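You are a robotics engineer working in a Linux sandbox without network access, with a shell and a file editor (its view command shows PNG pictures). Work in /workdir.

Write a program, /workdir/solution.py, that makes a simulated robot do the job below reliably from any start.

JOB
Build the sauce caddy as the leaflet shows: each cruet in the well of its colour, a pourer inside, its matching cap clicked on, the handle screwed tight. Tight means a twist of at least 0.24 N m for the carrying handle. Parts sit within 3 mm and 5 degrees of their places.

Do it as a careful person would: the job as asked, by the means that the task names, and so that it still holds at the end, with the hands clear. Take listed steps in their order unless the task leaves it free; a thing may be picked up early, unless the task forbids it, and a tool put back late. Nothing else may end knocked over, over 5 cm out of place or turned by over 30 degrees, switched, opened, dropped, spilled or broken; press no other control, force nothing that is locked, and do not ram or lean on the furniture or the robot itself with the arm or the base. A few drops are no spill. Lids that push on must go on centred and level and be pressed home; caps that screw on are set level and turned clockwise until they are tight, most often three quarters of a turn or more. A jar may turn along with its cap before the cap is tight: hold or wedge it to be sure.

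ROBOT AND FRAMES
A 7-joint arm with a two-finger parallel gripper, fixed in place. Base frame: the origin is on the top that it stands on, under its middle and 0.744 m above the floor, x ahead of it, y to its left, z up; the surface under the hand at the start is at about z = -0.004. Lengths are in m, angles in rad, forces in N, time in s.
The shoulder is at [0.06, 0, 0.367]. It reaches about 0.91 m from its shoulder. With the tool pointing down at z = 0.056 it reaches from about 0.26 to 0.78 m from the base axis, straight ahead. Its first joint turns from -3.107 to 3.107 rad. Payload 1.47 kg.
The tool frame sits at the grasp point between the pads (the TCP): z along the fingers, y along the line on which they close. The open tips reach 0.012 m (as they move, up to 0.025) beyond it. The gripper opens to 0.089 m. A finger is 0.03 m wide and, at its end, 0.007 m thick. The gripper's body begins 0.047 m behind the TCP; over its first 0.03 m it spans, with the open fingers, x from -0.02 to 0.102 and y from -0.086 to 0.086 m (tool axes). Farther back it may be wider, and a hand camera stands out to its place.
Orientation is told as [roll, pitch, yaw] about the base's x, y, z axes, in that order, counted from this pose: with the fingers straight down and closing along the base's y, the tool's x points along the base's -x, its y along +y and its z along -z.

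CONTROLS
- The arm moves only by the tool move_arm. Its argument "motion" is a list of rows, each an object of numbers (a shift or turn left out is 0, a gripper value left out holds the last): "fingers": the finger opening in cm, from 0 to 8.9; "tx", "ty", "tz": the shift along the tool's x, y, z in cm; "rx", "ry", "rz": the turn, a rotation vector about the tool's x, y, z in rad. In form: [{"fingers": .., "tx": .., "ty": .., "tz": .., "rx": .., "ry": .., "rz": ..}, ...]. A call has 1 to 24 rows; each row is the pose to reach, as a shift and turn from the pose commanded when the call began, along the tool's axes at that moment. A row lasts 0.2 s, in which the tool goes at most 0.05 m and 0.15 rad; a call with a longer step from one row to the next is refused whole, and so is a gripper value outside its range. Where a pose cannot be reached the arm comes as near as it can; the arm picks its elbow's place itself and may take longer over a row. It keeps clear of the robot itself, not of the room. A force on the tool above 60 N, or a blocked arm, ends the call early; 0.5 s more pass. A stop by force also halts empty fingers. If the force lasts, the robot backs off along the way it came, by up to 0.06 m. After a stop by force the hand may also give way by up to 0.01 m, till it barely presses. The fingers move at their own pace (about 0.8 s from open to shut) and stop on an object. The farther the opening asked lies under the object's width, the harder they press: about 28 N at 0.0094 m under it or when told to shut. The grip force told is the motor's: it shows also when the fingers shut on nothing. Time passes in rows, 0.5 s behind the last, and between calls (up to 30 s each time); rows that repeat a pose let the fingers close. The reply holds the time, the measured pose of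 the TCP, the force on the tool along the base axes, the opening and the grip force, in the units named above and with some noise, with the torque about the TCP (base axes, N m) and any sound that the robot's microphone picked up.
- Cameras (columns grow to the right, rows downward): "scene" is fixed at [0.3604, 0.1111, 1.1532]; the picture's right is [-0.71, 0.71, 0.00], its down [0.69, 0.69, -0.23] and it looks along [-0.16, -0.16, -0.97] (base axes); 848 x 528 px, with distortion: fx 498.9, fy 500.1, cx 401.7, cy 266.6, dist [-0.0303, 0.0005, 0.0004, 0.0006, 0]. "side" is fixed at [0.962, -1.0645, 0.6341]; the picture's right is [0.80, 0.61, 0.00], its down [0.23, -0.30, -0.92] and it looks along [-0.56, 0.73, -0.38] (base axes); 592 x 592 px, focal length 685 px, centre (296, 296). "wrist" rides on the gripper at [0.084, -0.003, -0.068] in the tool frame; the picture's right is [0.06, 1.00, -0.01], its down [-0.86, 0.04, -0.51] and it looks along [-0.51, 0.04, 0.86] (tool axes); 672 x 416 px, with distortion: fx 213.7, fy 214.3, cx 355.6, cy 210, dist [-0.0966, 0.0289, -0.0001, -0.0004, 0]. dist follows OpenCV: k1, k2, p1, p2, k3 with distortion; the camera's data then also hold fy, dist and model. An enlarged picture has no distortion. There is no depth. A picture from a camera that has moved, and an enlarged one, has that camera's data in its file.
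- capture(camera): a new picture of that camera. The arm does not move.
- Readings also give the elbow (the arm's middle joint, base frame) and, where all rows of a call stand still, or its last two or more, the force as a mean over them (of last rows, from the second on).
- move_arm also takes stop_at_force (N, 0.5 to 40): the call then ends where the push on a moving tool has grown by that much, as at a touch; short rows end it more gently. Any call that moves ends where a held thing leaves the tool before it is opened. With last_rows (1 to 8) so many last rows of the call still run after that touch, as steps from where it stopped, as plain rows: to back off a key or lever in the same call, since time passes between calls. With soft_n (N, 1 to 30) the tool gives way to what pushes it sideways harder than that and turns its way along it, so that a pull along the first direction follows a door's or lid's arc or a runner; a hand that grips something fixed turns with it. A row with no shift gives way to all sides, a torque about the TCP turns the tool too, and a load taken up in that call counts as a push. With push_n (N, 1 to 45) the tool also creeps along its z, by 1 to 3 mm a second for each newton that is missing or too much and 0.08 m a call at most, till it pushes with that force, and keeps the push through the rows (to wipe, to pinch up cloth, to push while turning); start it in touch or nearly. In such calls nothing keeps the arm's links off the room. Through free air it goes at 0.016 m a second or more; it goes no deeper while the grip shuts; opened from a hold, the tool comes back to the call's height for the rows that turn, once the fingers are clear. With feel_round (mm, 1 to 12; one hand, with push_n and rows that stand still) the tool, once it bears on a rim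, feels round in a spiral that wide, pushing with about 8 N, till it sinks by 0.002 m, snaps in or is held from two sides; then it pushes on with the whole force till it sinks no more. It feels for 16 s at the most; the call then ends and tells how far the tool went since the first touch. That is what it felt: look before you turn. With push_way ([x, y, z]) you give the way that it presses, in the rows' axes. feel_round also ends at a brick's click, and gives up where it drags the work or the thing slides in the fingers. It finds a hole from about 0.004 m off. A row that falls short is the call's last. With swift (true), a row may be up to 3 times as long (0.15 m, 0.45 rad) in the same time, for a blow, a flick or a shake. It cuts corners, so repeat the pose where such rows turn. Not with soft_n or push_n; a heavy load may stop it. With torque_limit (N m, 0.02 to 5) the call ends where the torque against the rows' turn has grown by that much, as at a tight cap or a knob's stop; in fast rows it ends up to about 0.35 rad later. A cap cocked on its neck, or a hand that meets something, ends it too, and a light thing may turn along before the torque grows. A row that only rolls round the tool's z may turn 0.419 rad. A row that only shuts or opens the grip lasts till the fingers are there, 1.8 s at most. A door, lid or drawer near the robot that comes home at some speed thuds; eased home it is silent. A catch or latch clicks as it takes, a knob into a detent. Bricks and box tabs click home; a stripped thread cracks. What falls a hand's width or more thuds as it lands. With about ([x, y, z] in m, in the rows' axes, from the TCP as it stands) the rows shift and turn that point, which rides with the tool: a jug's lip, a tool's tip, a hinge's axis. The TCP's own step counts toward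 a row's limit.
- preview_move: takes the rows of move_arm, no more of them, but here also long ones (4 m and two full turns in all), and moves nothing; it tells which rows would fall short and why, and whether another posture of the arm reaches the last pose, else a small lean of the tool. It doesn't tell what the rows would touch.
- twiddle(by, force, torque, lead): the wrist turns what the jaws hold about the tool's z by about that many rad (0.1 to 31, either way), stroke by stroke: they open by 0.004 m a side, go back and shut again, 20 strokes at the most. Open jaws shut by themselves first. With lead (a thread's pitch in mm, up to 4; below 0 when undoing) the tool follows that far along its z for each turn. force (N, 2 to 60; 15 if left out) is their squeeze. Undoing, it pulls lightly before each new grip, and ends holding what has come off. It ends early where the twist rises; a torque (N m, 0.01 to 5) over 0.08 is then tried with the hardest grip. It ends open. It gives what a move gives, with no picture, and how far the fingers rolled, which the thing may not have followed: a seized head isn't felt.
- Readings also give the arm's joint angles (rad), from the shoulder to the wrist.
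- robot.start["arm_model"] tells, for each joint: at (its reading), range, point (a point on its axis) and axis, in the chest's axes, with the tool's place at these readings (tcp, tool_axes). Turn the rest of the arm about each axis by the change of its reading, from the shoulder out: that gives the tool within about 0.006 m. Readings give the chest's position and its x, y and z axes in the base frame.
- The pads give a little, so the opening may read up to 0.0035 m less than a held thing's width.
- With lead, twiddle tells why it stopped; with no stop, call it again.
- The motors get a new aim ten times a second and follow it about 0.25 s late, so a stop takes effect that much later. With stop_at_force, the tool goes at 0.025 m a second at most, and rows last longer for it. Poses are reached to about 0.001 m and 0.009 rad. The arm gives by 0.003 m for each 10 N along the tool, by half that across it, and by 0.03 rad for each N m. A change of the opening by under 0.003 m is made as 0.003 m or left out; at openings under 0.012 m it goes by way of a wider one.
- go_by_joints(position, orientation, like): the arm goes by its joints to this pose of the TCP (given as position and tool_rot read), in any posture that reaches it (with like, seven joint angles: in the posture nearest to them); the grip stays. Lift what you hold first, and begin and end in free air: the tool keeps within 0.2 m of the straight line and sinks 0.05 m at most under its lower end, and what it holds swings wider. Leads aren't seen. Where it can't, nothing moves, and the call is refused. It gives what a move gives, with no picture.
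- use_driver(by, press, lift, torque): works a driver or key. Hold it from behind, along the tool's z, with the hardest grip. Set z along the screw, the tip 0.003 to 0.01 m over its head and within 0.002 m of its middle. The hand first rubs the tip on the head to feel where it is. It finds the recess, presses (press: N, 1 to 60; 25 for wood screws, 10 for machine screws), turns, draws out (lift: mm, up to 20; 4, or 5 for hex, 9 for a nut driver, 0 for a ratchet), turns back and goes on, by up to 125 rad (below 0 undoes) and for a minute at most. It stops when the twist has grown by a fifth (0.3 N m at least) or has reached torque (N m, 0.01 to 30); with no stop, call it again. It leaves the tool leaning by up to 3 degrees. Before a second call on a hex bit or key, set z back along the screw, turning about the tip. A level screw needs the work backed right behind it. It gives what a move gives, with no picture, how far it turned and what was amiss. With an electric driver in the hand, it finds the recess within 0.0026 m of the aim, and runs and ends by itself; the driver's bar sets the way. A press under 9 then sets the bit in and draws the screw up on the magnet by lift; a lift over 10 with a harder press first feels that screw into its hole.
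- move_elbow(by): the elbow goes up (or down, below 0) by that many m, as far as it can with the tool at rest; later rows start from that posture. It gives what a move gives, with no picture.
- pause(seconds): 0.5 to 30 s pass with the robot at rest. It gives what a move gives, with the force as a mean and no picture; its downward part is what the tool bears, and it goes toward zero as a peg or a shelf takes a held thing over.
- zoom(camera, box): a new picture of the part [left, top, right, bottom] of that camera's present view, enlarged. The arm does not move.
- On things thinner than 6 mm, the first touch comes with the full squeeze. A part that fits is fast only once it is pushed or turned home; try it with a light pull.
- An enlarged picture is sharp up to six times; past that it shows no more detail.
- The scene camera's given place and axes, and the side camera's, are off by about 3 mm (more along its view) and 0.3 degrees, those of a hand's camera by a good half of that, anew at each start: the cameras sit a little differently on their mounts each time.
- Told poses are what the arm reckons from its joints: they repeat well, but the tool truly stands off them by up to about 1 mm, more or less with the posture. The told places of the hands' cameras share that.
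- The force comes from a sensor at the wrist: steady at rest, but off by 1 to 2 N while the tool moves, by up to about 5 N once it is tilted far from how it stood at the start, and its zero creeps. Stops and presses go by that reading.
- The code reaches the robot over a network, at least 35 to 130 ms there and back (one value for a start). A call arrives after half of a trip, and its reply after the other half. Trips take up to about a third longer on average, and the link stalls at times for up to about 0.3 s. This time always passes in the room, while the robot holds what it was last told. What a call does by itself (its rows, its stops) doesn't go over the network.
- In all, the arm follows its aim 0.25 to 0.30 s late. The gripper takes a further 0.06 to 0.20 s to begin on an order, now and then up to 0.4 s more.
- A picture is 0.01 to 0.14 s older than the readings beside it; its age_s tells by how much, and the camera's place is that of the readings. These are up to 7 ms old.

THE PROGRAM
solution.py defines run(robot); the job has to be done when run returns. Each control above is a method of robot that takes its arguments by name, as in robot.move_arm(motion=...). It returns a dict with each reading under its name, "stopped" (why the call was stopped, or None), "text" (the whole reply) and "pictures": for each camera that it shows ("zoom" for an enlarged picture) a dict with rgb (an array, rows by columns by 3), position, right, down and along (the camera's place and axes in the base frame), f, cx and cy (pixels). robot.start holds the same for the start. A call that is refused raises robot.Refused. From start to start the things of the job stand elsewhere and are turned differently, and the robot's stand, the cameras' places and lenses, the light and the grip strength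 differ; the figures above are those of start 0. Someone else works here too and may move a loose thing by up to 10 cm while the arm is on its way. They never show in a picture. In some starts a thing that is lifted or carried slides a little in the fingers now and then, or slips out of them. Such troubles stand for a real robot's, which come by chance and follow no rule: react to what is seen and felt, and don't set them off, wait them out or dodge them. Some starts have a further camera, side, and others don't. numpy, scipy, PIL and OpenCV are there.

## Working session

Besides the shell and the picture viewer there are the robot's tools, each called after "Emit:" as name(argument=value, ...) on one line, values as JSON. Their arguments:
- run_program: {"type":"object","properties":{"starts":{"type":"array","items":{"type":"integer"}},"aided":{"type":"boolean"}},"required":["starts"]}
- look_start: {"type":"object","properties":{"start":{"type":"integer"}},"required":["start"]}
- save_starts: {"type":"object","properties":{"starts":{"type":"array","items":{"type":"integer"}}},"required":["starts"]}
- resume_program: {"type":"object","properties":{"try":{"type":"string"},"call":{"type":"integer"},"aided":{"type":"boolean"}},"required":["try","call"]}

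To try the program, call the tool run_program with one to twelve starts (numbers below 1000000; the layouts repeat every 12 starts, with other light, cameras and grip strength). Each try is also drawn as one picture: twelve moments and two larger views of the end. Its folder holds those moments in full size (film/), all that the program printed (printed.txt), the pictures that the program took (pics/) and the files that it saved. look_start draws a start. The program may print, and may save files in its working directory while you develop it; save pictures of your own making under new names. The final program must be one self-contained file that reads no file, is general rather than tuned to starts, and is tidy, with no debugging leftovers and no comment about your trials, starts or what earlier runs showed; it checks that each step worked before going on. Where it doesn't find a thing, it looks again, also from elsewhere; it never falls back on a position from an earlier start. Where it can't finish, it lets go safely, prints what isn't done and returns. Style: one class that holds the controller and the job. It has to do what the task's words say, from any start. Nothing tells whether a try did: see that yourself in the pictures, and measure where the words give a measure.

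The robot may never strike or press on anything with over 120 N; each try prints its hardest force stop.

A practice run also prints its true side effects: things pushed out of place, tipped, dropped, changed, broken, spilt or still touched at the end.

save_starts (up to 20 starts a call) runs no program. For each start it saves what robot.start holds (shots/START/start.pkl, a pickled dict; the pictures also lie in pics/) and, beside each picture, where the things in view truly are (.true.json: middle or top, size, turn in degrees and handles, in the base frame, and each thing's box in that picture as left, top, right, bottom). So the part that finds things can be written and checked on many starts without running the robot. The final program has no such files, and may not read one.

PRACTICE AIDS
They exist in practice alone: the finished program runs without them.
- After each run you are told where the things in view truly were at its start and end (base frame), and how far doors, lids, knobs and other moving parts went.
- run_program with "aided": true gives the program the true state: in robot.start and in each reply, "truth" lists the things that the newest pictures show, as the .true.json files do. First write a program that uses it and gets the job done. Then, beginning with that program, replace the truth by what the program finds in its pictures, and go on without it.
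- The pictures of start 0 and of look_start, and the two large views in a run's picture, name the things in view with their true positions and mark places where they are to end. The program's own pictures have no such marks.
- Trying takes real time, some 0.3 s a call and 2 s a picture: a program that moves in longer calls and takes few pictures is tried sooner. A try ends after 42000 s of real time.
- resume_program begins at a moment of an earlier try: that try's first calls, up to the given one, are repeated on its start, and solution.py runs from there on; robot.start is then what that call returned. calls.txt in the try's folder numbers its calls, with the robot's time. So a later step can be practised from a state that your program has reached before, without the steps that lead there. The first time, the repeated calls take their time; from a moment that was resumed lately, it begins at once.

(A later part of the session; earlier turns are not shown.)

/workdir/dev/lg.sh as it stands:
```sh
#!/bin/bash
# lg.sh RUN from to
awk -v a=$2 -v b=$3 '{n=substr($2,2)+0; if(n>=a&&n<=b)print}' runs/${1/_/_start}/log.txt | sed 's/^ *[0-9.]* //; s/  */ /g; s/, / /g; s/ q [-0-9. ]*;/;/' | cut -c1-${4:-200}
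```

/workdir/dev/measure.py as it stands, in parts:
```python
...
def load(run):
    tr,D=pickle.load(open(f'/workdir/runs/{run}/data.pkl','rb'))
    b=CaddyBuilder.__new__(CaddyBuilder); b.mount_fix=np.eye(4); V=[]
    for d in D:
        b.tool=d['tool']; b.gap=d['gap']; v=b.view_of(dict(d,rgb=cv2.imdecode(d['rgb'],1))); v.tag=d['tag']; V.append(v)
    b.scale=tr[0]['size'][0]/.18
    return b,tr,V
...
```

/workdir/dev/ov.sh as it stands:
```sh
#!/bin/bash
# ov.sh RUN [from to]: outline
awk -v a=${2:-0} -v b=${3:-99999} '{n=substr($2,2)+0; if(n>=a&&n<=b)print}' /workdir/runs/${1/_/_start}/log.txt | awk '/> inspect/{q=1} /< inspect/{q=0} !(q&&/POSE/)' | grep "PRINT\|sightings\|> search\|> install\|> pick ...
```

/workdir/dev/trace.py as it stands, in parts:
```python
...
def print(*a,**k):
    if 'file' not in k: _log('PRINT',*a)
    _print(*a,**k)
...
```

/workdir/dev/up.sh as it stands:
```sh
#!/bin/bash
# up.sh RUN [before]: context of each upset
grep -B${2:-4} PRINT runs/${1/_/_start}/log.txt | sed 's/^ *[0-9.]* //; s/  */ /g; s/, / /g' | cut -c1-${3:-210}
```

Emit:
run_program(starts=[135,136,137,138,139,140,141,142,143,144])

```text
start 135: the program ran to its end; ended at 1061 s after 697 calls; force stops 0; side effects: none; picture: runs/019_start135/film.png
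truly, at the start (base frame, m): round caddy base middle [0.279, -0.288, 0.039], turned -84.0 degrees; steel sleeve middle [0.37, -0.455, 0.013], turned 180.0 degrees; five-ring guard middle [0.325, -0.575, 0.008], turned -18.0 degrees; white cruet middle [0.277, 0.015, 0.04], turned -112.0 degrees; pourer middle [0.097, -0.485, 0.015], turned -22.0 degrees; black cruet middle [0.223, -0.105, 0.04], turned -93.0 degrees; pourer middle [0.149, -0.682, 0.015], turned 55.0 degrees; yellow cruet middle [0.397, -0.189, 0.04], turned -25.0 degrees; pourer middle [0.144, -0.377, 0.015], turned -78.0 degrees; red cruet middle [0.153, -0.166, 0.04], turned 153.0 degrees; pourer middle [0.299, -0.069, 0.015], turned -109.0 degrees; green cruet middle [0.443, -0.07, 0.04], turned 15.0 degrees; pourer middle [0.116, -0.255, 0.015], turned 156.0 degrees; carrying handle middle [0.405, -0.358, 0.016], turned -114.0 degrees; white cruet cap middle [0.297, 0.123, 0.017], turned 179.0 degrees; black cruet cap middle [0.141, -0.564, 0.017], turned 141.0 degrees
truly, at the end (base frame, m): round caddy base middle [0.28, -0.288, 0.039], turned -84.0 degrees; steel sleeve middle [0.28, -0.287, 0.032], turned -75.0 degrees; five-ring guard middle [0.275, -0.284, 0.055], turned 60.0 degrees; white cruet middle [0.342, -0.281, 0.059], turned -85.0 degrees; pourer middle [0.292, -0.228, 0.105], turned 166.0 degrees; black cruet middle [0.292, -0.228, 0.059], turned -10.0 degrees; pourer middle [0.342, -0.281, 0.105], turned 3.0 degrees; yellow cruet middle [0.226, -0.258, 0.059], turned 120.0 degrees; pourer middle [0.305, -0.345, 0.105], turned -21.0 degrees; red cruet middle [0.235, -0.329, 0.059], turned 47.0 degrees; pourer middle [0.226, -0.258, 0.105], turned 73.0 degrees; green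 cruet middle [0.305, -0.345, 0.059], turned -40.0 degrees; pourer middle [0.235, -0.33, 0.105], turned 110.0 degrees; carrying handle middle [0.28, -0.288, 0.111], turned 105.0 degrees; white cruet cap middle [0.342, -0.281, 0.109], turned 140.0 degrees; black cruet cap middle [0.292, -0.228, 0.109], turned -88.0 degrees
Trying again: the cruet is not where it was.
Trying again: the handle is not where it was.
Trying again: the hand did not get where it was sent.
Trying again: the hand did not get where it was sent.
Trying again: the hand did not get where it was sent.
The caddy is built.

start 136: the program ran to its end; ended at 954 s after 628 calls; force stops 0; side effects: none; picture: runs/019_start136/film.png
truly, at the start (base frame, m): round caddy base middle [0.302, -0.292, 0.03], turned -99.0 degrees; steel sleeve middle [0.089, -0.513, 0.005], turned -5.0 degrees; five-ring guard middle [0.397, -0.591, 0.0], turned 6.0 degrees; white cruet middle [0.251, -0.433, 0.031], turned 65.0 degrees; pourer middle [0.207, -0.558, 0.006], turned -147.0 degrees; black cruet middle [0.275, -0.018, 0.031], turned 98.0 degrees; pourer middle [0.155, -0.204, 0.006], turned 141.0 degrees; yellow cruet middle [0.339, 0.081, 0.031], turned -119.0 degrees; pourer middle [0.413, 0.066, 0.006], turned -86.0 degrees; red cruet middle [0.349, -0.131, 0.031], turned 174.0 degrees; pourer middle [0.371, -0.475, 0.006], turned -15.0 degrees; green cruet middle [0.184, -0.056, 0.031], turned -116.0 degrees; pourer middle [0.144, -0.452, 0.006], turned 26.0 degrees; carrying handle middle [-0.029, -0.569, 0.008], turned 156.0 degrees; white cruet cap middle [0.107, -0.366, 0.008], turned -113.0 degrees; black cruet cap middle [0.423, -0.064, 0.008], turned -51.0 degrees
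truly, at the end (base frame, m): round caddy base middle [0.303, -0.292, 0.03], turned -99.0 degrees; steel sleeve middle [0.303, -0.292, 0.023], turned 38.0 degrees; five-ring guard middle [0.299, -0.287, 0.045], turned 45.0 degrees; white cruet middle [0.362, -0.301, 0.049], turned 85.0 degrees; pourer middle [0.331, -0.237, 0.093], turned 32.0 degrees; black cruet middle [0.331, -0.238, 0.049], turned 146.0 degrees; pourer middle [0.312, -0.352, 0.093], turned 174.0 degrees; yellow cruet middle [0.261, -0.249, 0.049], turned 62.0 degrees; pourer middle [0.362, -0.301, 0.093], turned 167.0 degrees; red cruet middle [0.249, -0.319, 0.049], turned 97.0 degrees; pourer middle [0.249, -0.319, 0.093], turned 75.0 degrees; green cruet middle [0.312, -0.352, 0.049], turned -154.0 degrees; pourer middle [0.261, -0.25, 0.093], turned 71.0 degrees; carrying handle middle [0.303, -0.292, 0.1], turned 47.0 degrees; white cruet cap middle [0.362, -0.301, 0.098], turned 154.0 degrees; black cruet cap middle [0.331, -0.238, 0.098], turned 63.0 degrees
The caddy is built.

start 137: the program ran to its end; ended at 190 s after 91 calls; force stops 0; side effects: none; picture: runs/019_start137/film.png
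truly, at the start (base frame, m): round caddy base middle [0.29, -0.291, 0.027], turned -87.0 degrees; steel sleeve middle [0.153, -0.375, 0.004], turned 67.0 degrees; five-ring guard middle [0.321, -0.539, -0.001], turned -124.0 degrees; white cruet middle [0.155, -0.292, 0.028], turned -148.0 degrees; pourer middle [0.186, -0.508, 0.005], turned -75.0 degrees; black cruet middle [0.363, 0.145, 0.028], turned 145.0 degrees; pourer middle [0.375, 0.006, 0.005], turned 158.0 degrees; yellow cruet middle [0.426, -0.031, 0.028], turned -126.0 degrees; pourer middle [0.526, 0.124, 0.005], turned -167.0 degrees; red cruet middle [0.378, -0.147, 0.028], turned -89.0 degrees; pourer middle [0.044, -0.472, 0.005], turned 178.0 degrees; green cruet middle [0.516, -0.015, 0.028], turned 5.0 degrees; pourer middle [0.124, -0.514, 0.005], turned -95.0 degrees; carrying handle middle [0.248, -0.417, 0.006], turned 178.0 degrees; white cruet cap middle [0.054, -0.163, 0.007], turned 28.0 degrees; black cruet cap middle [0.427, -0.31, 0.007], turned 23.0 degrees
truly, at the end (base frame, m): round caddy base middle [0.29, -0.291, 0.027], turned -87.0 degrees; steel sleeve middle [0.153, -0.375, 0.004], turned 67.0 degrees; five-ring guard middle [0.321, -0.539, -0.001], turned -124.0 degrees; white cruet middle [0.155, -0.292, 0.028], turned -148.0 degrees; pourer middle [0.186, -0.508, 0.005], turned -75.0 degrees; black cruet middle [0.363, 0.145, 0.028], turned 145.0 degrees; pourer middle [0.375, 0.006, 0.005], turned 158.0 degrees; yellow cruet middle [0.426, -0.031, 0.028], turned -126.0 degrees; pourer middle [0.526, 0.124, 0.005], turned -167.0 degrees; red cruet middle [0.378, -0.147, 0.028], turned -89.0 degrees; pourer middle [0.044, -0.472, 0.005], turned 178.0 degrees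; green cruet middle [0.516, -0.015, 0.028], turned 5.0 degrees; pourer middle [0.124, -0.514, 0.005], turned -95.0 degrees; carrying handle middle [0.248, -0.417, 0.006], turned 178.0 degrees; white cruet cap middle [0.054, -0.163, 0.007], turned 28.0 degrees; black cruet cap middle [0.427, -0.31, 0.007], turned 23.0 degrees
Stopped: the hand did not get where it was sent. Not done: the sleeve, green cruet, red cruet, yellow cruet, black cruet, white cruet, the guard, the handle, green pourer, red pourer, yellow pourer, black pourer, white pourer, green cap, red cap, yellow cap, black cap, white cap

start 138: the program ran to its end; ended at 1163 s after 738 calls; force stops 0; side effects: none; picture: runs/019_start138/film.png
truly, at the start (base frame, m): round caddy base middle [0.305, -0.252, 0.03], turned -104.0 degrees; steel sleeve middle [0.39, -0.388, 0.006], turned -179.0 degrees; five-ring guard middle [0.391, -0.528, 0.001], turned 27.0 degrees; white cruet middle [0.32, -0.074, 0.032], turned -45.0 degrees; pourer middle [0.138, -0.23, 0.007], turned -56.0 degrees; black cruet middle [0.404, 0.182, 0.032], turned 98.0 degrees; pourer middle [0.459, -0.279, 0.007], turned -100.0 degrees; yellow cruet middle [0.321, -0.005, 0.032], turned 96.0 degrees; pourer middle [0.234, 0.126, 0.007], turned 84.0 degrees; red cruet middle [0.426, -0.192, 0.032], turned -161.0 degrees; pourer middle [0.086, -0.466, 0.007], turned 122.0 degrees; green cruet middle [0.391, 0.009, 0.032], turned -80.0 degrees; pourer middle [0.328, -0.389, 0.007], turned 110.0 degrees; carrying handle middle [0.039, -0.583, 0.009], turned 105.0 degrees; white cruet cap middle [0.454, -0.021, 0.009], turned 98.0 degrees; black cruet cap middle [0.433, -0.406, 0.009], turned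 -65.0 degrees
truly, at the end (base frame, m): round caddy base middle [0.305, -0.259, 0.03], turned -114.0 degrees; steel sleeve middle [0.305, -0.259, 0.024], turned 32.0 degrees; five-ring guard middle [0.3, -0.261, 0.046], turned 102.0 degrees; white cruet middle [0.359, -0.284, 0.05], turned -149.0 degrees; pourer middle [0.274, -0.206, 0.094], turned -28.0 degrees; black cruet middle [0.344, -0.216, 0.05], turned 6.0 degrees; pourer middle [0.248, -0.272, 0.094], turned -130.0 degrees; yellow cruet middle [0.274, -0.207, 0.05], turned 35.0 degrees; pourer middle [0.359, -0.284, 0.094], turned 20.0 degrees; red cruet middle [0.247, -0.272, 0.05], turned 163.0 degrees; pourer middle [0.345, -0.215, 0.094], turned -135.0 degrees; green cruet middle [0.3, -0.319, 0.05], turned -142.0 degrees; pourer middle [0.3, -0.319, 0.094], turned 117.0 degrees; carrying handle middle [0.305, -0.259, 0.1], turned -69.0 degrees; white cruet cap middle [0.359, -0.284, 0.098], turned -80.0 degrees; black cruet cap middle [0.344, -0.216, 0.098], turned -80.0 degrees
Trying again: the guard slipped out of the fingers.
The caddy is built.

start 139: the program ran to its end; ended at 1044 s after 721 calls; force stops 0; side effects: none; picture: runs/019_start139/film.png
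truly, at the start (base frame, m): round caddy base middle [0.296, -0.285, 0.034], turned -104.0 degrees; steel sleeve middle [0.419, -0.133, 0.01], turned 139.0 degrees; five-ring guard middle [0.39, -0.565, 0.005], turned -89.0 degrees; white cruet middle [0.423, -0.351, 0.035], turned 112.0 degrees; pourer middle [0.21, -0.488, 0.011], turned -75.0 degrees; black cruet middle [0.102, -0.235, 0.035], turned -6.0 degrees; pourer middle [0.168, -0.305, 0.011], turned -140.0 degrees; yellow cruet middle [0.367, 0.143, 0.035], turned -112.0 degrees; pourer middle [0.252, -0.165, 0.011], turned -12.0 degrees; red cruet middle [0.4, 0.017, 0.035], turned -118.0 degrees; pourer middle [0.277, -0.111, 0.011], turned -25.0 degrees; green cruet middle [0.203, -0.037, 0.035], turned -51.0 degrees; pourer middle [0.13, -0.484, 0.011], turned -57.0 degrees; carrying handle middle [0.052, -0.433, 0.013], turned 172.0 degrees; white cruet cap middle [0.134, -0.587, 0.013], turned 4.0 degrees; black cruet cap middle [0.255, -0.529, 0.013], turned 105.0 degrees
truly, at the end (base frame, m): round caddy base middle [0.295, -0.285, 0.034], turned -105.0 degrees; steel sleeve middle [0.295, -0.286, 0.028], turned -120.0 degrees; five-ring guard middle [0.295, -0.29, 0.049], turned -179.0 degrees; white cruet middle [0.351, -0.301, 0.053], turned -28.0 degrees; pourer middle [0.327, -0.237, 0.096], turned 94.0 degrees; black cruet middle [0.328, -0.237, 0.053], turned 107.0 degrees; pourer middle [0.239, -0.305, 0.096], turned -108.0 degrees; yellow cruet middle [0.259, -0.239, 0.053], turned 35.0 degrees; pourer middle [0.298, -0.343, 0.096], turned -29.0 degrees; red cruet middle [0.239, -0.305, 0.053], turned 137.0 degrees; pourer middle [0.259, -0.239, 0.096], turned -38.0 degrees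; green cruet middle [0.298, -0.343, 0.053], turned -108.0 degrees; pourer middle [0.351, -0.301, 0.096], turned -33.0 degrees; carrying handle middle [0.295, -0.285, 0.102], turned -13.0 degrees; white cruet cap middle [0.351, -0.301, 0.1], turned -19.0 degrees; black cruet cap middle [0.328, -0.237, 0.1], turned 159.0 degrees
Trying again: the handle is not where it was.
The caddy is built.

start 140: the program ran to its end; ended at 981 s after 674 calls; force stops 0; side effects: none; picture: runs/019_start140/film.png
truly, at the start (base frame, m): round caddy base middle [0.261, -0.309, 0.025], turned 111.0 degrees; steel sleeve middle [0.502, -0.052, 0.002], turned 81.0 degrees; five-ring guard middle [0.376, -0.554, -0.002], turned -99.0 degrees; white cruet middle [0.404, -0.115, 0.026], turned -167.0 degrees; pourer middle [0.045, -0.588, 0.004], turned 43.0 degrees; black cruet middle [0.347, -0.117, 0.026], turned 119.0 degrees; pourer middle [0.234, -0.599, 0.004], turned -43.0 degrees; yellow cruet middle [0.242, -0.064, 0.026], turned -107.0 degrees; pourer middle [0.27, 0.015, 0.004], turned 81.0 degrees; red cruet middle [0.082, -0.2, 0.026], turned 26.0 degrees; pourer middle [0.376, 0.033, 0.004], turned 33.0 degrees; green cruet middle [0.342, -0.03, 0.026], turned -49.0 degrees; pourer middle [0.096, -0.262, 0.004], turned -128.0 degrees; carrying handle middle [0.016, -0.484, 0.005], turned -42.0 degrees; white cruet cap middle [0.076, -0.383, 0.006], turned -147.0 degrees; black cruet cap middle [0.116, -0.641, 0.006], turned -7.0 degrees
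truly, at the end (base frame, m): round caddy base middle [0.262, -0.307, 0.025], turned 89.0 degrees; steel sleeve middle [0.262, -0.307, 0.019], turned 16.0 degrees; five-ring guard middle [0.26, -0.311, 0.039], turned 160.0 degrees; white cruet middle [0.207, -0.306, 0.043], turned 89.0 degrees; pourer middle [0.244, -0.358, 0.083], turned 72.0 degrees; black cruet middle [0.244, -0.358, 0.043], turned 144.0 degrees; pourer middle [0.307, -0.276, 0.083], turned -65.0 degrees; yellow cruet middle [0.305, -0.341, 0.043], turned 164.0 degrees; pourer middle [0.305, -0.341, 0.083], turned 16.0 degrees; red cruet middle [0.307, -0.277, 0.043], turned 115.0 degrees; pourer middle [0.206, -0.306, 0.083], turned -17.0 degrees; green cruet middle [0.247, -0.255, 0.043], turned -89.0 degrees; pourer middle [0.247, -0.255, 0.083], turned -133.0 degrees; carrying handle middle [0.262, -0.307, 0.089], turned -147.0 degrees; white cruet cap middle [0.207, -0.306, 0.087], turned -82.0 degrees; black cruet cap middle [0.244, -0.358, 0.087], turned 127.0 degrees
Trying again: the base is not where it was.
The caddy is built.

start 141: the program ran to its end; ended at 532 s after 337 calls; force stops 0; side effects: none; picture: runs/019_start141/film.png
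truly, at the start (base frame, m): round caddy base middle [0.31, 0.123, 0.038], turned -32.0 degrees; steel sleeve middle [0.158, 0.064, 0.012], turned 101.0 degrees; five-ring guard middle [0.534, -0.042, 0.007], turned -32.0 degrees; white cruet middle [0.27, 0.349, 0.039], turned -29.0 degrees; pourer middle [0.497, -0.255, 0.014], turned 154.0 degrees; black cruet middle [0.178, 0.16, 0.039], turned 105.0 degrees; yellow cruet middle [0.17, 0.38, 0.039], turned -46.0 degrees; pourer middle [0.4, -0.171, 0.014], turned -14.0 degrees; red cruet middle [0.214, -0.171, 0.039], turned 69.0 degrees; pourer middle [0.161, 0.433, 0.014], turned 152.0 degrees; green cruet middle [0.157, 0.266, 0.039], turned -118.0 degrees; pourer middle [0.437, 0.204, 0.014], turned -41.0 degrees; carrying handle middle [0.23, -0.055, 0.016], turned -31.0 degrees; white cruet cap middle [0.493, -0.172, 0.016], turned -72.0 degrees; black cruet cap middle [0.211, 0.232, 0.016], turned -75.0 degrees; yellow cruet cap middle [0.495, 0.101, 0.016], turned 177.0 degrees
truly, at the end (base frame, m): round caddy base middle [0.31, 0.123, 0.038], turned -32.0 degrees; steel sleeve middle [0.311, 0.123, 0.031], turned 87.0 degrees; five-ring guard middle [0.317, 0.123, 0.054], turned -101.0 degrees; white cruet middle [0.342, 0.176, 0.058], turned -51.0 degrees; pourer middle [0.497, -0.255, 0.014], turned 154.0 degrees; black cruet middle [0.27, 0.17, 0.058], turned -176.0 degrees; pourer middle [-0.044, 0.376, 0.014], turned -70.0 degrees; yellow cruet middle [0.255, 0.1, 0.058], turned 82.0 degrees; pourer middle [0.4, -0.171, 0.014], turned -14.0 degrees; red cruet middle [0.316, 0.063, 0.058], turned 70.0 degrees; pourer middle [0.161, 0.433, 0.014], turned 152.0 degrees; green cruet middle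 [0.37, 0.11, 0.058], turned -50.0 degrees; pourer middle [0.437, 0.204, 0.014], turned -41.0 degrees; carrying handle middle [0.23, -0.055, 0.016], turned -31.0 degrees; white cruet cap middle [0.493, -0.172, 0.016], turned -72.0 degrees; black cruet cap middle [0.211, 0.232, 0.016], turned -75.0 degrees
Trying again: the hand did not get where it was sent.
Trying again: the guard is not in its seat.
Stopped: the guard was not found. Not done: the guard, the handle, green pourer, red pourer, yellow pourer, black pourer, white pourer, green cap, red cap, yellow cap, black cap, white cap

start 142: the program ran to its end; ended at 981 s after 691 calls; force stops 0; side effects: none; picture: runs/019_start142/film.png
truly, at the start (base frame, m): round caddy base middle [0.33, -0.128, 0.031], turned -9.0 degrees; steel sleeve middle [0.174, -0.241, 0.008], turned -11.0 degrees; five-ring guard middle [0.368, -0.403, 0.004], turned -99.0 degrees; white cruet middle [0.439, 0.134, 0.032], turned -22.0 degrees; pourer middle [0.175, -0.415, 0.01], turned 64.0 degrees; black cruet middle [0.33, 0.005, 0.032], turned -115.0 degrees; pourer middle [0.252, -0.006, 0.01], turned -55.0 degrees; yellow cruet middle [0.164, 0.113, 0.032], turned -11.0 degrees; pourer middle [0.283, -0.271, 0.01], turned 163.0 degrees; red cruet middle [0.403, 0.28, 0.032], turned -15.0 degrees; pourer middle [0.229, -0.433, 0.01], turned 14.0 degrees; green cruet middle [0.304, 0.069, 0.032], turned -84.0 degrees; pourer middle [0.146, -0.164, 0.01], turned -103.0 degrees; carrying handle middle [0.196, -0.32, 0.011], turned 41.0 degrees; white cruet cap middle [0.405, -0.021, 0.012], turned 91.0 degrees; black cruet cap middle [0.107, -0.349, 0.012], turned -118.0 degrees
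truly, at the end (base frame, m): round caddy base middle [0.33, -0.128, 0.031], turned -9.0 degrees; steel sleeve middle [0.329, -0.128, 0.025], turned 98.0 degrees; five-ring guard middle [0.331, -0.122, 0.045], turned -10.0 degrees; white cruet middle [0.338, -0.073, 0.049], turned 72.0 degrees; pourer middle [0.337, -0.073, 0.089], turned 166.0 degrees; black cruet middle [0.282, -0.103, 0.049], turned 141.0 degrees; pourer middle [0.384, -0.12, 0.089], turned 2.0 degrees; yellow cruet middle [0.291, -0.167, 0.049], turned -179.0 degrees; pourer middle [0.354, -0.177, 0.089], turned 112.0 degrees; red cruet middle [0.354, -0.177, 0.049], turned -25.0 degrees; pourer middle [0.281, -0.103, 0.089], turned 11.0 degrees; green cruet middle [0.384, -0.12, 0.049], turned -128.0 degrees; pourer middle [0.291, -0.166, 0.089], turned -136.0 degrees; carrying handle middle [0.33, -0.128, 0.095], turned 10.0 degrees; white cruet cap middle [0.338, -0.073, 0.093], turned 156.0 degrees; black cruet cap middle [0.282, -0.103, 0.093], turned -105.0 degrees
Trying again: the handle is not where it was.
The caddy is built.

start 143: the program ran to its end; ended at 964 s after 620 calls; force stops 0; side effects: none; picture: runs/019_start143/film.png
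truly, at the start (base frame, m): round caddy base middle [0.422, 0.032, 0.026], turned -60.0 degrees; steel sleeve middle [0.463, -0.155, 0.004], turned -23.0 degrees; five-ring guard middle [0.634, -0.071, -0.001], turned -43.0 degrees; white cruet middle [0.368, 0.213, 0.027], turned -11.0 degrees; pourer middle [0.404, -0.152, 0.005], turned 106.0 degrees; black cruet middle [0.095, 0.273, 0.027], turned 61.0 degrees; pourer middle [0.429, -0.285, 0.005], turned 12.0 degrees; yellow cruet middle [0.203, 0.04, 0.027], turned -118.0 degrees; pourer middle [0.626, -0.267, 0.005], turned -47.0 degrees; red cruet middle [0.258, -0.093, 0.027], turned -46.0 degrees; pourer middle [0.227, 0.287, 0.005], turned -65.0 degrees; green cruet middle [0.274, 0.172, 0.027], turned -74.0 degrees; pourer middle [0.251, 0.226, 0.005], turned 23.0 degrees; carrying handle middle [0.371, -0.373, 0.007], turned -30.0 degrees; white cruet cap middle [0.539, -0.205, 0.007], turned -77.0 degrees; black cruet cap middle [0.31, -0.276, 0.007], turned -9.0 degrees
truly, at the end (base frame, m): round caddy base middle [0.422, 0.03, 0.026], turned -59.0 degrees; steel sleeve middle [0.422, 0.031, 0.02], turned -6.0 degrees; five-ring guard middle [0.421, 0.035, 0.04], turned 12.0 degrees; white cruet middle [0.468, 0.057, 0.044], turned -45.0 degrees; pourer middle [0.461, -0.006, 0.083], turned 98.0 degrees; black cruet middle [0.411, 0.083, 0.044], turned 18.0 degrees; pourer middle [0.37, 0.035, 0.083], turned 90.0 degrees; yellow cruet middle [0.369, 0.035, 0.044], turned 2.0 degrees; pourer middle [0.468, 0.057, 0.083], turned -113.0 degrees; red cruet middle [0.401, -0.018, 0.044], turned -160.0 degrees; pourer middle [0.411, 0.083, 0.083], turned -173.0 degrees; green cruet middle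 [0.461, -0.006, 0.044], turned 169.0 degrees; pourer middle [0.401, -0.018, 0.083], turned 23.0 degrees; carrying handle middle [0.422, 0.03, 0.089], turned -151.0 degrees; white cruet cap middle [0.468, 0.057, 0.087], turned 177.0 degrees; black cruet cap middle [0.411, 0.083, 0.087], turned 95.0 degrees
The caddy is built.

start 144: the program ran to its end; ended at 1101 s after 725 calls; force stops 0; side effects: none; picture: runs/019_start144/film.png
truly, at the start (base frame, m): round caddy base middle [0.284, 0.102, 0.036], turned -37.0 degrees; steel sleeve middle [0.2, -0.094, 0.01], turned 53.0 degrees; five-ring guard middle [0.554, -0.08, 0.005], turned -34.0 degrees; white cruet middle [0.433, 0.156, 0.037], turned -173.0 degrees; pourer middle [0.457, -0.282, 0.012], turned 0.0 degrees; black cruet middle [0.194, 0.233, 0.037], turned 27.0 degrees; pourer middle [0.339, -0.179, 0.012], turned 40.0 degrees; yellow cruet middle [0.366, -0.124, 0.037], turned -26.0 degrees; pourer middle [0.144, 0.356, 0.012], turned -15.0 degrees; red cruet middle [0.186, 0.404, 0.037], turned 67.0 degrees; pourer middle [0.238, 0.312, 0.012], turned -26.0 degrees; green cruet middle [0.077, 0.302, 0.037], turned 16.0 degrees; pourer middle [0.207, -0.292, 0.012], turned 141.0 degrees; carrying handle middle [0.408, -0.049, 0.014], turned 32.0 degrees; white cruet cap middle [0.416, -0.19, 0.014], turned -23.0 degrees; black cruet cap middle [0.077, 0.4, 0.014], turned -94.0 degrees
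truly, at the end (base frame, m): round caddy base middle [0.284, 0.101, 0.036], turned -38.0 degrees; steel sleeve middle [0.284, 0.102, 0.03], turned 4.0 degrees; five-ring guard middle [0.29, 0.1, 0.052], turned -110.0 degrees; white cruet middle [0.323, 0.151, 0.057], turned -107.0 degrees; pourer middle [0.324, 0.151, 0.103], turned 32.0 degrees; black cruet middle [0.249, 0.154, 0.057], turned 24.0 degrees; pourer middle [0.282, 0.039, 0.103], turned -38.0 degrees; yellow cruet middle [0.223, 0.085, 0.057], turned -119.0 degrees; red cruet middle [0.282, 0.039, 0.057], turned -47.0 degrees; pourer middle [0.343, 0.079, 0.103], turned 102.0 degrees; green cruet middle [0.343, 0.079, 0.057], turned -31.0 degrees; pourer middle [0.249, 0.155, 0.103], turned 178.0 degrees; carrying handle middle [0.284, 0.101, 0.11], turned -160.0 degrees; white cruet cap middle [0.323, 0.151, 0.107], turned -82.0 degrees; black cruet cap middle [0.249, 0.154, 0.107], turned 23.0 degrees; yellow cruet cap middle [0.223, 0.085, 0.107], turned -148.0 degrees
The caddy is built.
```

```bash
cd /workdir && dev/ov.sh 019_137 0 999 330; dev/lg.sh 019_137 70 92 260; grep -c leant runs/019*/log.txt; grep END runs/019*/log.txt
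```

```text
#53 sightings sleeve 0.78/211[154 -374] 0.45/325[127 -300] 0.43/335[423 -39] 0.42/106[525 122] 0.40/107[529 6] 0.39/264[178 -279] 0.38/312[397 -118] 0.36/293[372 5]
#53 sightings cruet 0.73/565[426 -32] 0.71/503[377 -146] 0.70/443[156 -293] 0.67/351[516 -14] 0.63/232[360 148]
#53 sightings guard 0.84/1127[320 -536] 0.51/4365[289 -293] 0.48/4359[302 -285] 0.44/4362[287 -304] 0.37/1901[244 -484] 0.35/3980[366 -343] 0.30/2596[260 -203]
#53 sightings handle 0.55/613[250 -417]t87y-2
#53 sightings pourer 0.66/415[45 -472] 0.66/478[375 6] 0.56/327[126 -513] 0.54/172[525 125] 0.49/261[188 -507] 0.42/169[534 10] 0.38/462[184 -274] 0.36/422[366 -173]
#53 sightings cap 0.87/261[284 -75] 0.86/330[361 -412] 0.85/373[402 -358] 0.85/460[399 -349] 0.83/295[428 -308] 0.77/256[53 -163] 0.47/267[275 -416] 0.43/414[421 -36]
#53 > search pourer/None@[291.0 -291.2 -9.6]
#68 sightings pourer 0.49/82[482 -409]t90y-171 0.49/90[680 -266]t67y-140 0.41/42[712 -466]t127y-72 0.41/73[634 -389]t90y11 0.40/40[682 -457]t127y-62 0.39/46[489 -402]t127y-67 0.37/112[378 149]t127y103 0.36/166[137 -36]t128y0
#85 sightings pourer 0.41/864[500 -400]t128y15 0.37/1040[486 -401]t90y-166 0.35/1118[471 -416]t90y12 0.35/959[500 -402]t90y12 0.33/1057[498 -402]t68y-170 0.31/873[496 -402] 0.30/856[509 -397]t128y-69 0.29/933[467 -406]t127y177
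#85 < inspect False
#90 PRINT Stopped: the hand did not get where it was sent. Not done: the sleeve green cruet red cruet yellow cruet black cruet white cruet the guard the handle green pourer red pourer yellow pourer black pourer white pourer green cap red cap yellow cap black cap white cap
#91 END real 511 cpu 141 MB 280
#70 . m1 P[0.467 0.079 0.33 2.399 0.003] g88.8 F [0.4 0.0 -0.1] Mz 0.00; 
#71 . m7 P[0.454 -0.19 0.224 2.284 -0.154] g88.8 F [0.1 0.0 0.3] Mz 0.00; 
#72 . m6 P[0.441 -0.414 0.139 2.192 -0.297] g88.8 F [0.2 0.0 0.5] Mz 0.02; 
#74 POSE P[0.462 -0.353 0.195 0.498 0.3] cost 4.9098 4.9098
#75 . m10 P[0.452 -0.382 0.169 1.285 0.004] g88.8 F [0.3 0.0 0.2] Mz 0.00; 
#76 . m9 P[0.462 -0.354 0.196 0.49 0.3] g88.8 F [0.4 0.3 0.5] Mz -0.01; 
#78 POSE P[0.426 -0.39 0.195 -0.498 0.3] cost 4.5364 4.5364
#79 . m6 P[0.444 -0.372 0.195 -0.002 -0.0] g88.8 F [0.1 0.1 0.2] Mz -0.01; 
#80 . m6 P[0.427 -0.39 0.196 -0.496 0.302] g88.8 F [0.3 -0.1 -0.3] Mz 0.00; 
#82 POSE P[0.47 -0.351 0.195 -2.489 -0.3] cost 5.3707 5.3707
#83 . m11 P[0.449 -0.369 0.195 -1.55 -0.003] g88.8 F [0.0 -0.3 0.0] Mz 0.01; 
#84 . m10 P[0.471 -0.351 0.195 -2.491 -0.297] g88.8 F [0.6 0.0 0.1] Mz -0.02; 
#85 sightings pourer 0.41/864[500 -400]t128y15 0.37/1040[486 -401]t90y-166 0.35/1118[471 -416]t90y12 0.35/959[500 -402]t90y12 0.33/1057[498 -402]t68y-170 0.31/873[496 -402] 0.30/856[509 -397]t128y-69 0.29/933[467 -406]t127y177
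#85 fit view30 pourer 0.12 shown 1.00 d [-0.9 1.0 -0.0] rot [-0.0 0.0 -0.023]
#85 fit view31 pourer 0.19 shown 1.00 d [0.1 0.4 0.0] rot [-0.0 0.0 0.005]
#85 fit view32 pourer 0.29 shown 1.00 d [0.2 2.0 -0.0] rot [-0.0 0.0 0.018]
#85 fit view33 pourer 0.37 shown 1.00 d [0.5 2.5 0.0] rot [0.0 -0.0 0.018]
#85 fit view30 pourer 0.15 shown 1.00 d [-0.9 1.4 0.0] rot [-0.0 0.0 0.014]
#85 fit view31 pourer 0.29 shown 1.00 d [0.5 3.3 0.0] rot [-0.0 0.0 -0.013]
#85 fit view32 pourer 0.29 shown 1.00 d [-0.6 3.3 -0.0] rot [-0.0 0.0 0.053]
#85 fit view33 pourer 0.32 shown 1.00 d [-0.6 -1.4 0.0] rot [-0.0 0.0 0.024]
#85 fit view30 pourer 0.42 shown 1.00 d [-0.8 0.0 -0.0] rot [-0.0 0.0 0.018]
#85 fit view31 pourer 0.24 shown 1.00 d [2.6 -2.7 -0.0] rot [-0.0 0.0 0.009]
#85 fit view32 pourer 0.25 shown 1.00 d [1.7 -3.0 -0.0] rot [0.0 -0.0 0.018]
#85 fit view33 pourer 0.30 shown 1.00 d [-3.1 2.7 -0.0] rot [0.0 -0.0 0.017]
#85 < inspect False
#85 > inspect pourer/None@[291.0 -291.2 -9.6] [0.1375 -0.0361 0.0012]
#86 preview (row 12: the arm would meet the robot's body; short by 0.01 m and 0.052 rad; another posture of the arm reaches the last pose)
#87 preview (row 11: the arm would meet the robot's body; short by 0.007 m and 0.017 rad; another posture of the arm reaches the last pose)
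#88 POSE P[0.143 -0.095 0.195 -2.517 0.3] cost 7.2961 9.2214
#89 . m10 P[0.146 -0.091 0.192 -2.485 0.318] g88.8 F [0.3 -0.4 0.3] Mz 0.01; STOP the upper arm leant on something up to 144 N | hardest press of base trunk or arm so far: 143 N | stops so far: 1 | stopped in row 10: the arm was blocked (upper arm on something
#90 . m2 P[0.177 -0.116 0.192 -2.481 0.259] g88.8 F [0.3 -0.2 0.2] Mz 0.01; the upper arm leant on something up to 52 N | hardest press of base trunk or arm so far: 143 N | stops so far: 1
#90 > give_up
#90 PRINT Stopped: the hand did not get where it was sent. Not done: the sleeve green cruet red cruet yellow cruet black cruet white cruet the guard the handle green pourer red pourer yellow pourer black pourer white pourer green cap red cap yellow cap black c
#90 > back_off
#91 . m2 P[0.176 -0.116 0.231 -2.485 0.257] g88.8 F [0.2 -0.2 0.3] Mz 0.01; hardest press of base trunk or arm so far: 143 N | stops so far: 1
#91 END real 511 cpu 141 MB 280
runs/019_start135/log.txt:0
runs/019_start136/log.txt:0
runs/019_start137/log.txt:2
runs/019_start138/log.txt:0
runs/019_start139/log.txt:0
runs/019_start140/log.txt:0
runs/019_start141/log.txt:0
runs/019_start142/log.txt:0
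runs/019_start143/log.txt:0
runs/019_start144/log.txt:0
runs/019_start135/log.txt:1060.7 #697 END real 1366 cpu 156 MB 276
runs/019_start136/log.txt: 954.3 #628 END real 1350 cpu 122 MB 285
runs/019_start137/log.txt: 189.8 #91 END real 511 cpu 141 MB 280
runs/019_start138/log.txt:1163.0 #738 END real 1523 cpu 206 MB 281
runs/019_start139/log.txt:1043.6 #721 END real 1396 cpu 147 MB 279
runs/019_start140/log.txt: 980.8 #674 END real 1401 cpu 129 MB 278
runs/019_start141/log.txt: 531.9 #337 END real 738 cpu 131 MB 284
runs/019_start142/log.txt: 980.9 #691 END real 1319 cpu 136 MB 283
runs/019_start143/log.txt: 963.5 #620 END real 1235 cpu 124 MB 280
runs/019_start144/log.txt:1100.8 #725 END real 1494 cpu 114 MB 278
```

```bash
cd /workdir && dev/up.sh 019_141 12 | head -50
```

```text
#84 > install cruet green
#84 > pick cruet/green@[157.5 267.1 -2.5] P[0.019 -0.058 0.019 0.959 3.142]
#85 POSE P[0.157 0.267 0.05 -1.05 0.0] cost 0.0675 0.0675
#86 . m10 P[0.157 0.268 0.152 -1.048 0.005] g62.0 F [-0.2 0.1 -0.1] Mz 0.01 q 0.4 -0.4 1.0 2.9 0.6 0.6 -1.5 ; 
#87 . go_by_joints P[0.157 0.268 0.152 -1.05 0.007] g62.0 F [-0.6 -0.2 -0.1] Mz 0.01 q 0.6 -0.3 0.7 2.9 0.4 0.5 -1.4 ; 
#88 . go_by_joints P[0.157 0.268 0.152 -1.05 0.005] g62.0 F [-0.3 0.0 -0.3] Mz 0.01 q 0.9 -0.3 0.4 2.9 0.2 0.5 -1.2 ; 
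#89 . go_by_joints P[0.157 0.267 0.152 -1.05 0.005] g62.0 F [-0.6 0.0 0.1] Mz 0.01 q 1.1 -0.3 0.1 2.9 0.1 0.5 -1.1 ; 
#90 confirm view29 cruet 0.70 shown 1.00 d [0.3 -1.0 -0.3] yaw 0.000
#91 . m2 {'stop_at_force': 8} P[0.158 0.267 0.113 -1.052 -0.002] g62.0 F [-0.6 0.4 0.3] Mz 0.01 q 1.1 -0.1 0.1 2.9 0.0 0.3 -1.1 ; 
#92 confirm view30 cruet 0.74 shown 1.00 d [0.0 0.0 0.1] yaw 0.000
#93 . m7 {'stop_at_force': 8} P[0.157 0.265 0.058 -1.051 0.005] g62.0 F [-0.3 0.2 0.1] Mz 0.01 q 1.1 0.2 0.0 2.9 -0.1 0.1 -1.0 ; out of reach approached as far as the arm can: row 7 (row 7: the arm would meet t
#94 . m3 P[0.157 0.266 0.058 -1.053 0.005] g62.0 F [-0.3 0.0 0.1] Mz 0.01 q 1.1 0.2 0.0 2.9 -0.1 0.1 -1.0 ; 
#94 PRINT Trying again: the hand did not get where it was sent.
--
#248 . m13 {'stop_at_force': 8} P[0.311 0.124 0.106 1.8 0.002] g21.5 F [-0.8 -0.8 -0.9] Mz 0.00 q 0.4 -0.1 0.1 2.9 0.0 0.3 1.8 ; STOP stopped in row 3: the force
#248 SHORT guard [-0.2529 0.1511 30.6666]
#249 . m3 {'push_n': 10 'feel_round': 4 'push_way': [-0.001999998666666933 0.002999989500013025 0.9999935000130414]} P[0.311 0.123 0.076 1.82 0.002] g21.5 F [-1.1 0.1 0.5] Mz 0.00 q 0.4 0.1 0.1 2.9 -0.0 0.1 1.9
#249 FELT guard [0.3471 -1.2489 -0.0334]
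#249 < insert True
#250 . m1 P[0.311 0.123 0.076 1.82 0.002] g33.3 F [-0.6 0.0 0.0] Mz 0.00 q 0.4 0.1 0.1 2.9 -0.0 0.1 1.9 ; 
#251 . m5 P[0.311 0.122 0.158 1.818 0.0] g33.3 F [-1.0 0.3 -0.2] Mz 0.00 q 0.4 -0.3 0.1 2.9 0.0 0.5 1.8 ; 
#252 confirm view71 base 0.54 shown 0.47 d [-0.4 -0.0 -0.4] yaw 0.007
#253 fit view72 guard 0.35 shown 0.65 d [0.3 -0.0 -0.1] rot [-0.003 0.006 0.002]
#253 fit view72 guard 0.35 shown 0.64 d [0.5 -0.1 0.1] rot [-0.002 0.004 0.001]
#253 fit view72 guard 0.35 shown 0.65 d [0.2 -0.0 -0.5] rot [-0.004 0.006 0.002]
#253 SEATED guard 0.3506 [0.5043 -0.0529 0.1156] 0.004
#253 PRINT Trying again: the guard is not in its seat.
--
#319 . m9 P[0.033 0.344 0.33 2.397 -0.002] g88.7 F [-0.6 -0.1 -0.4] Mz 0.01 q 0.9 -0.6 0.7 2.4 0.4 1.2 2.1 ; 
#320 . go_by_joints P[0.033 0.344 0.331 2.398 -0.002] g88.7 F [-0.7 -0.4 -0.2] Mz 0.00 q 1.2 -0.5 0.4 2.4 0.2 1.1 2.2 ; 
#321 . go_by_joints P[0.033 0.344 0.331 2.398 -0.002] g88.7 F [-0.7 -0.4 -0.1] Mz 0.00 q 1.5 -0.4 0.1 2.4 0.1 1.1 2.3 ; 
#324 . m7 P[0.032 0.344 0.331 1.537 0.0] g88.7 F [-0.5 -0.1 -0.9] Mz 0.00 q 1.6 -0.4 0.0 2.4 0.0 1.1 1.5 ; 
#325 . m6 P[0.032 0.344 0.33 0.798 -0.0] g88.7 F [-0.7 -0.1 -0.2] Mz 0.00 q 1.8 -0.4 -0.1 2.4 -0.0 1.1 0.8 ; 
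#328 . m7 P[0.032 0.344 0.33 -0.064 0.0] g88.7 F [-0.7 -0.1 -0.3] Mz 0.00 q 1.9 -0.4 -0.2 2.4 -0.1 1.1 0.0 ; 
#329 . m6 P[0.032 0.344 0.33 -0.797 -0.001] g88.7 F [-0.8 -0.1 0.1] Mz 0.00 q 2.0 -0.5 -0.4 2.4 -0.2 1.1 -0.6 ; 
#330 . go_by_joints P[0.032 0.344 0.33 -0.795 -0.001] g88.7 F [-0.6 -0.3 0.1] Mz 0.00 q 1.7 -0.4 -0.0 2.4 -0.0 1.1 -0.8 ; 
#333 . m7 P[0.032 0.344 0.33 -1.661 -0.001] g88.7 F [-0.8 -0.2 -0.2] Mz 0.00 q 1.8 -0.4 -0.2 2.4 -0.1 1.1 -1.6 ; 
#334 . m6 P[0.032 0.344 0.33 -2.399 0.0] g88.7 F [-0.6 -0.2 -0.5] Mz 0.00 q 2.0 -0.4 -0.3 2.4 -0.1 1.1 -2.3 ; 
#336 sightings guard 
#336 > give_up
#336 PRINT Stopped: the guard was not found. Not done: the guard the handle green pourer red pourer yellow pourer black pourer white pourer green cap red cap yellow cap black cap white cap
```

```bash
cd /workdir && grep "#8[3-9] \|#9[01] " runs/019_start137/log.txt | grep " q " | cut -c1-330; cat dev/kin.py; python3 - <<'E'
import pickle,numpy as np
np.set_printoptions(precision=4,suppress=True)
s=pickle.load(open('/workdir/shots/5/start.pkl','rb')); print(s['arm_model']); print(s['elbow'],s['joint angles'])
E
```

```text
 173.6 #83    . m11  P[0.449, -0.369, 0.195, -1.55, -0.003] g88.8 F [0.0, -0.3, 0.0] Mz 0.01 q -0.9 0.4 0.2 1.9 -0.1 0.8 -1.5 ;  
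 176.7 #84    . m10  P[0.471, -0.351, 0.195, -2.491, -0.297] g88.8 F [0.6, 0.0, 0.1] Mz -0.02 q -0.9 0.3 0.3 2.1 -0.5 0.5 -2.0 ;  
 179.3 #89    . m10  P[0.146, -0.091, 0.192, -2.485, 0.318] g88.8 F [0.3, -0.4, 0.3] Mz 0.01 q -1.4 -1.0 0.4 3.1 0.5 1.3 -3.1 ; STOP the upper arm leant on something, up to 144 N | hardest press of base, trunk or arm so far: 143 N | stops so far: 1 | stopped in row 10: the arm was blocked (upper arm on something outside); the co
 187.8 #90    . m2  P[0.177, -0.116, 0.192, -2.481, 0.259] g88.8 F [0.3, -0.2, 0.2] Mz 0.01 q -1.3 -0.8 0.5 3.0 0.5 1.2 -3.0 ;  the upper arm leant on something, up to 52 N | hardest press of base, trunk or arm so far: 143 N | stops so far: 1
 188.8 #91  . m2  P[0.176, -0.116, 0.231, -2.485, 0.257] g88.8 F [0.2, -0.2, 0.3] Mz 0.01 q -1.4 -0.9 0.5 3.0 0.5 1.4 -3.0 ;  hardest press of base, trunk or arm so far: 143 N | stops so far: 1
import pickle,numpy as np,cv2
M=pickle.load(open('/workdir/shots/0/start.pkl','rb'))['arm_model']
P=np.array(M['point'])+[0,0,.3669]; A=np.array(M['axis']); Q0=np.array(M['at'])
T0=np.eye(4); T0[:3,:3]=np.array(M['tool_axes']).T; T0[:3,3]=np.array(M['tcp'])+[0,0,.3669]
def fk(q):
    T=np.eye(4); pts=[];axs=[]
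    for p,a,d in zip(P,A,np.array(q)-Q0):
        pts.append(T[:3,:3]@p+T[:3,3]); axs.append(T[:3,:3]@a)
        R=cv2.Rodrigues(a/np.linalg.norm(a)*d)[0]; S=np.eye(4); S[:3,:3]=R; S[:3,3]=p-R@p; T=T@S
    return T@T0,np.array(pts),np.array(axs)
def ik(T,q):
    q=np.array(q,float); q[2]=0
    for _ in range(40):
        C,p,a=fk(q); e=np.r_[T[:3,3]-C[:3,3],cv2.Rodrigues(T[:3,:3]@C[:3,:3].T)[0].ravel()]
        J=np.r_[np.cross(a,C[:3,3]-p).T,a.T]; J[:,2]=0
        d=np.linalg.pinv(J)@e; q+=d*min(1,.4/(abs(d).max()+1e-9))
        if abs(e).max()<1e-5: break
    return q,abs(e).max()
def pose(pos,tw,ln=0):
    yaw=np.arctan2(pos[1],pos[0]-.06)+np.pi-tw; T=np.eye(4); T[:3,3]=pos
    T[:3,:3]=cv2.Rodrigues(np.array([0,0,yaw]))[0]@np.diag([-1.,1,-1])@cv2.Rodrigues(np.array([0,ln,0.]))[0]; return T
{'at': [-1.47742, 0.14661, -0.05899, 1.98618, 0.01012, 1.00583, 1.60029], 'range': [[-3.05433, 3.05433], [-2.02458, 2.05949], [-3.05433, 3.05433], [-0.05236, 3.15905], [-3.05433, 3.05433], [-1.65806, 3.10669], [-3.05433, 3.05433]], 'point': [[0.06, 0.0, 0.0], [0.06, 0.0, 0.0], [0.064, -0.0426, 0.2899], [0.0658, -0.0945, 0.2822], [0.0764, -0.4255, 0.1654], [0.0764, -0.4255, 0.1654], [0.0786, -0.5018, 0.0686]], 'axis': [[0.0, 0.0, 1.0], [0.9956, 0.0933, 0.0], [0.0136, -0.1454, 0.9893], [0.9993, 0.0351, -0.0086], [0.0251, -0.8459, -0.5327], [0.9996, 0.0298, -0.0001], [0.0, -0.0031, -1.0]], 'slides': [False, False, False, False, False, False, False], 'tcp': [0.0786, -0.5022, -0.0812], 'tool_axes': [[-1.0, -0.0003, 0.0], [-0.0003, 1.0, -0.0031], [0.0, -0.0031, -1.0]]}
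[0.066, -0.0951, 0.6491] [-1.477, 0.147, -0.059, 1.986, 0.01, 1.005, 1.6]
```

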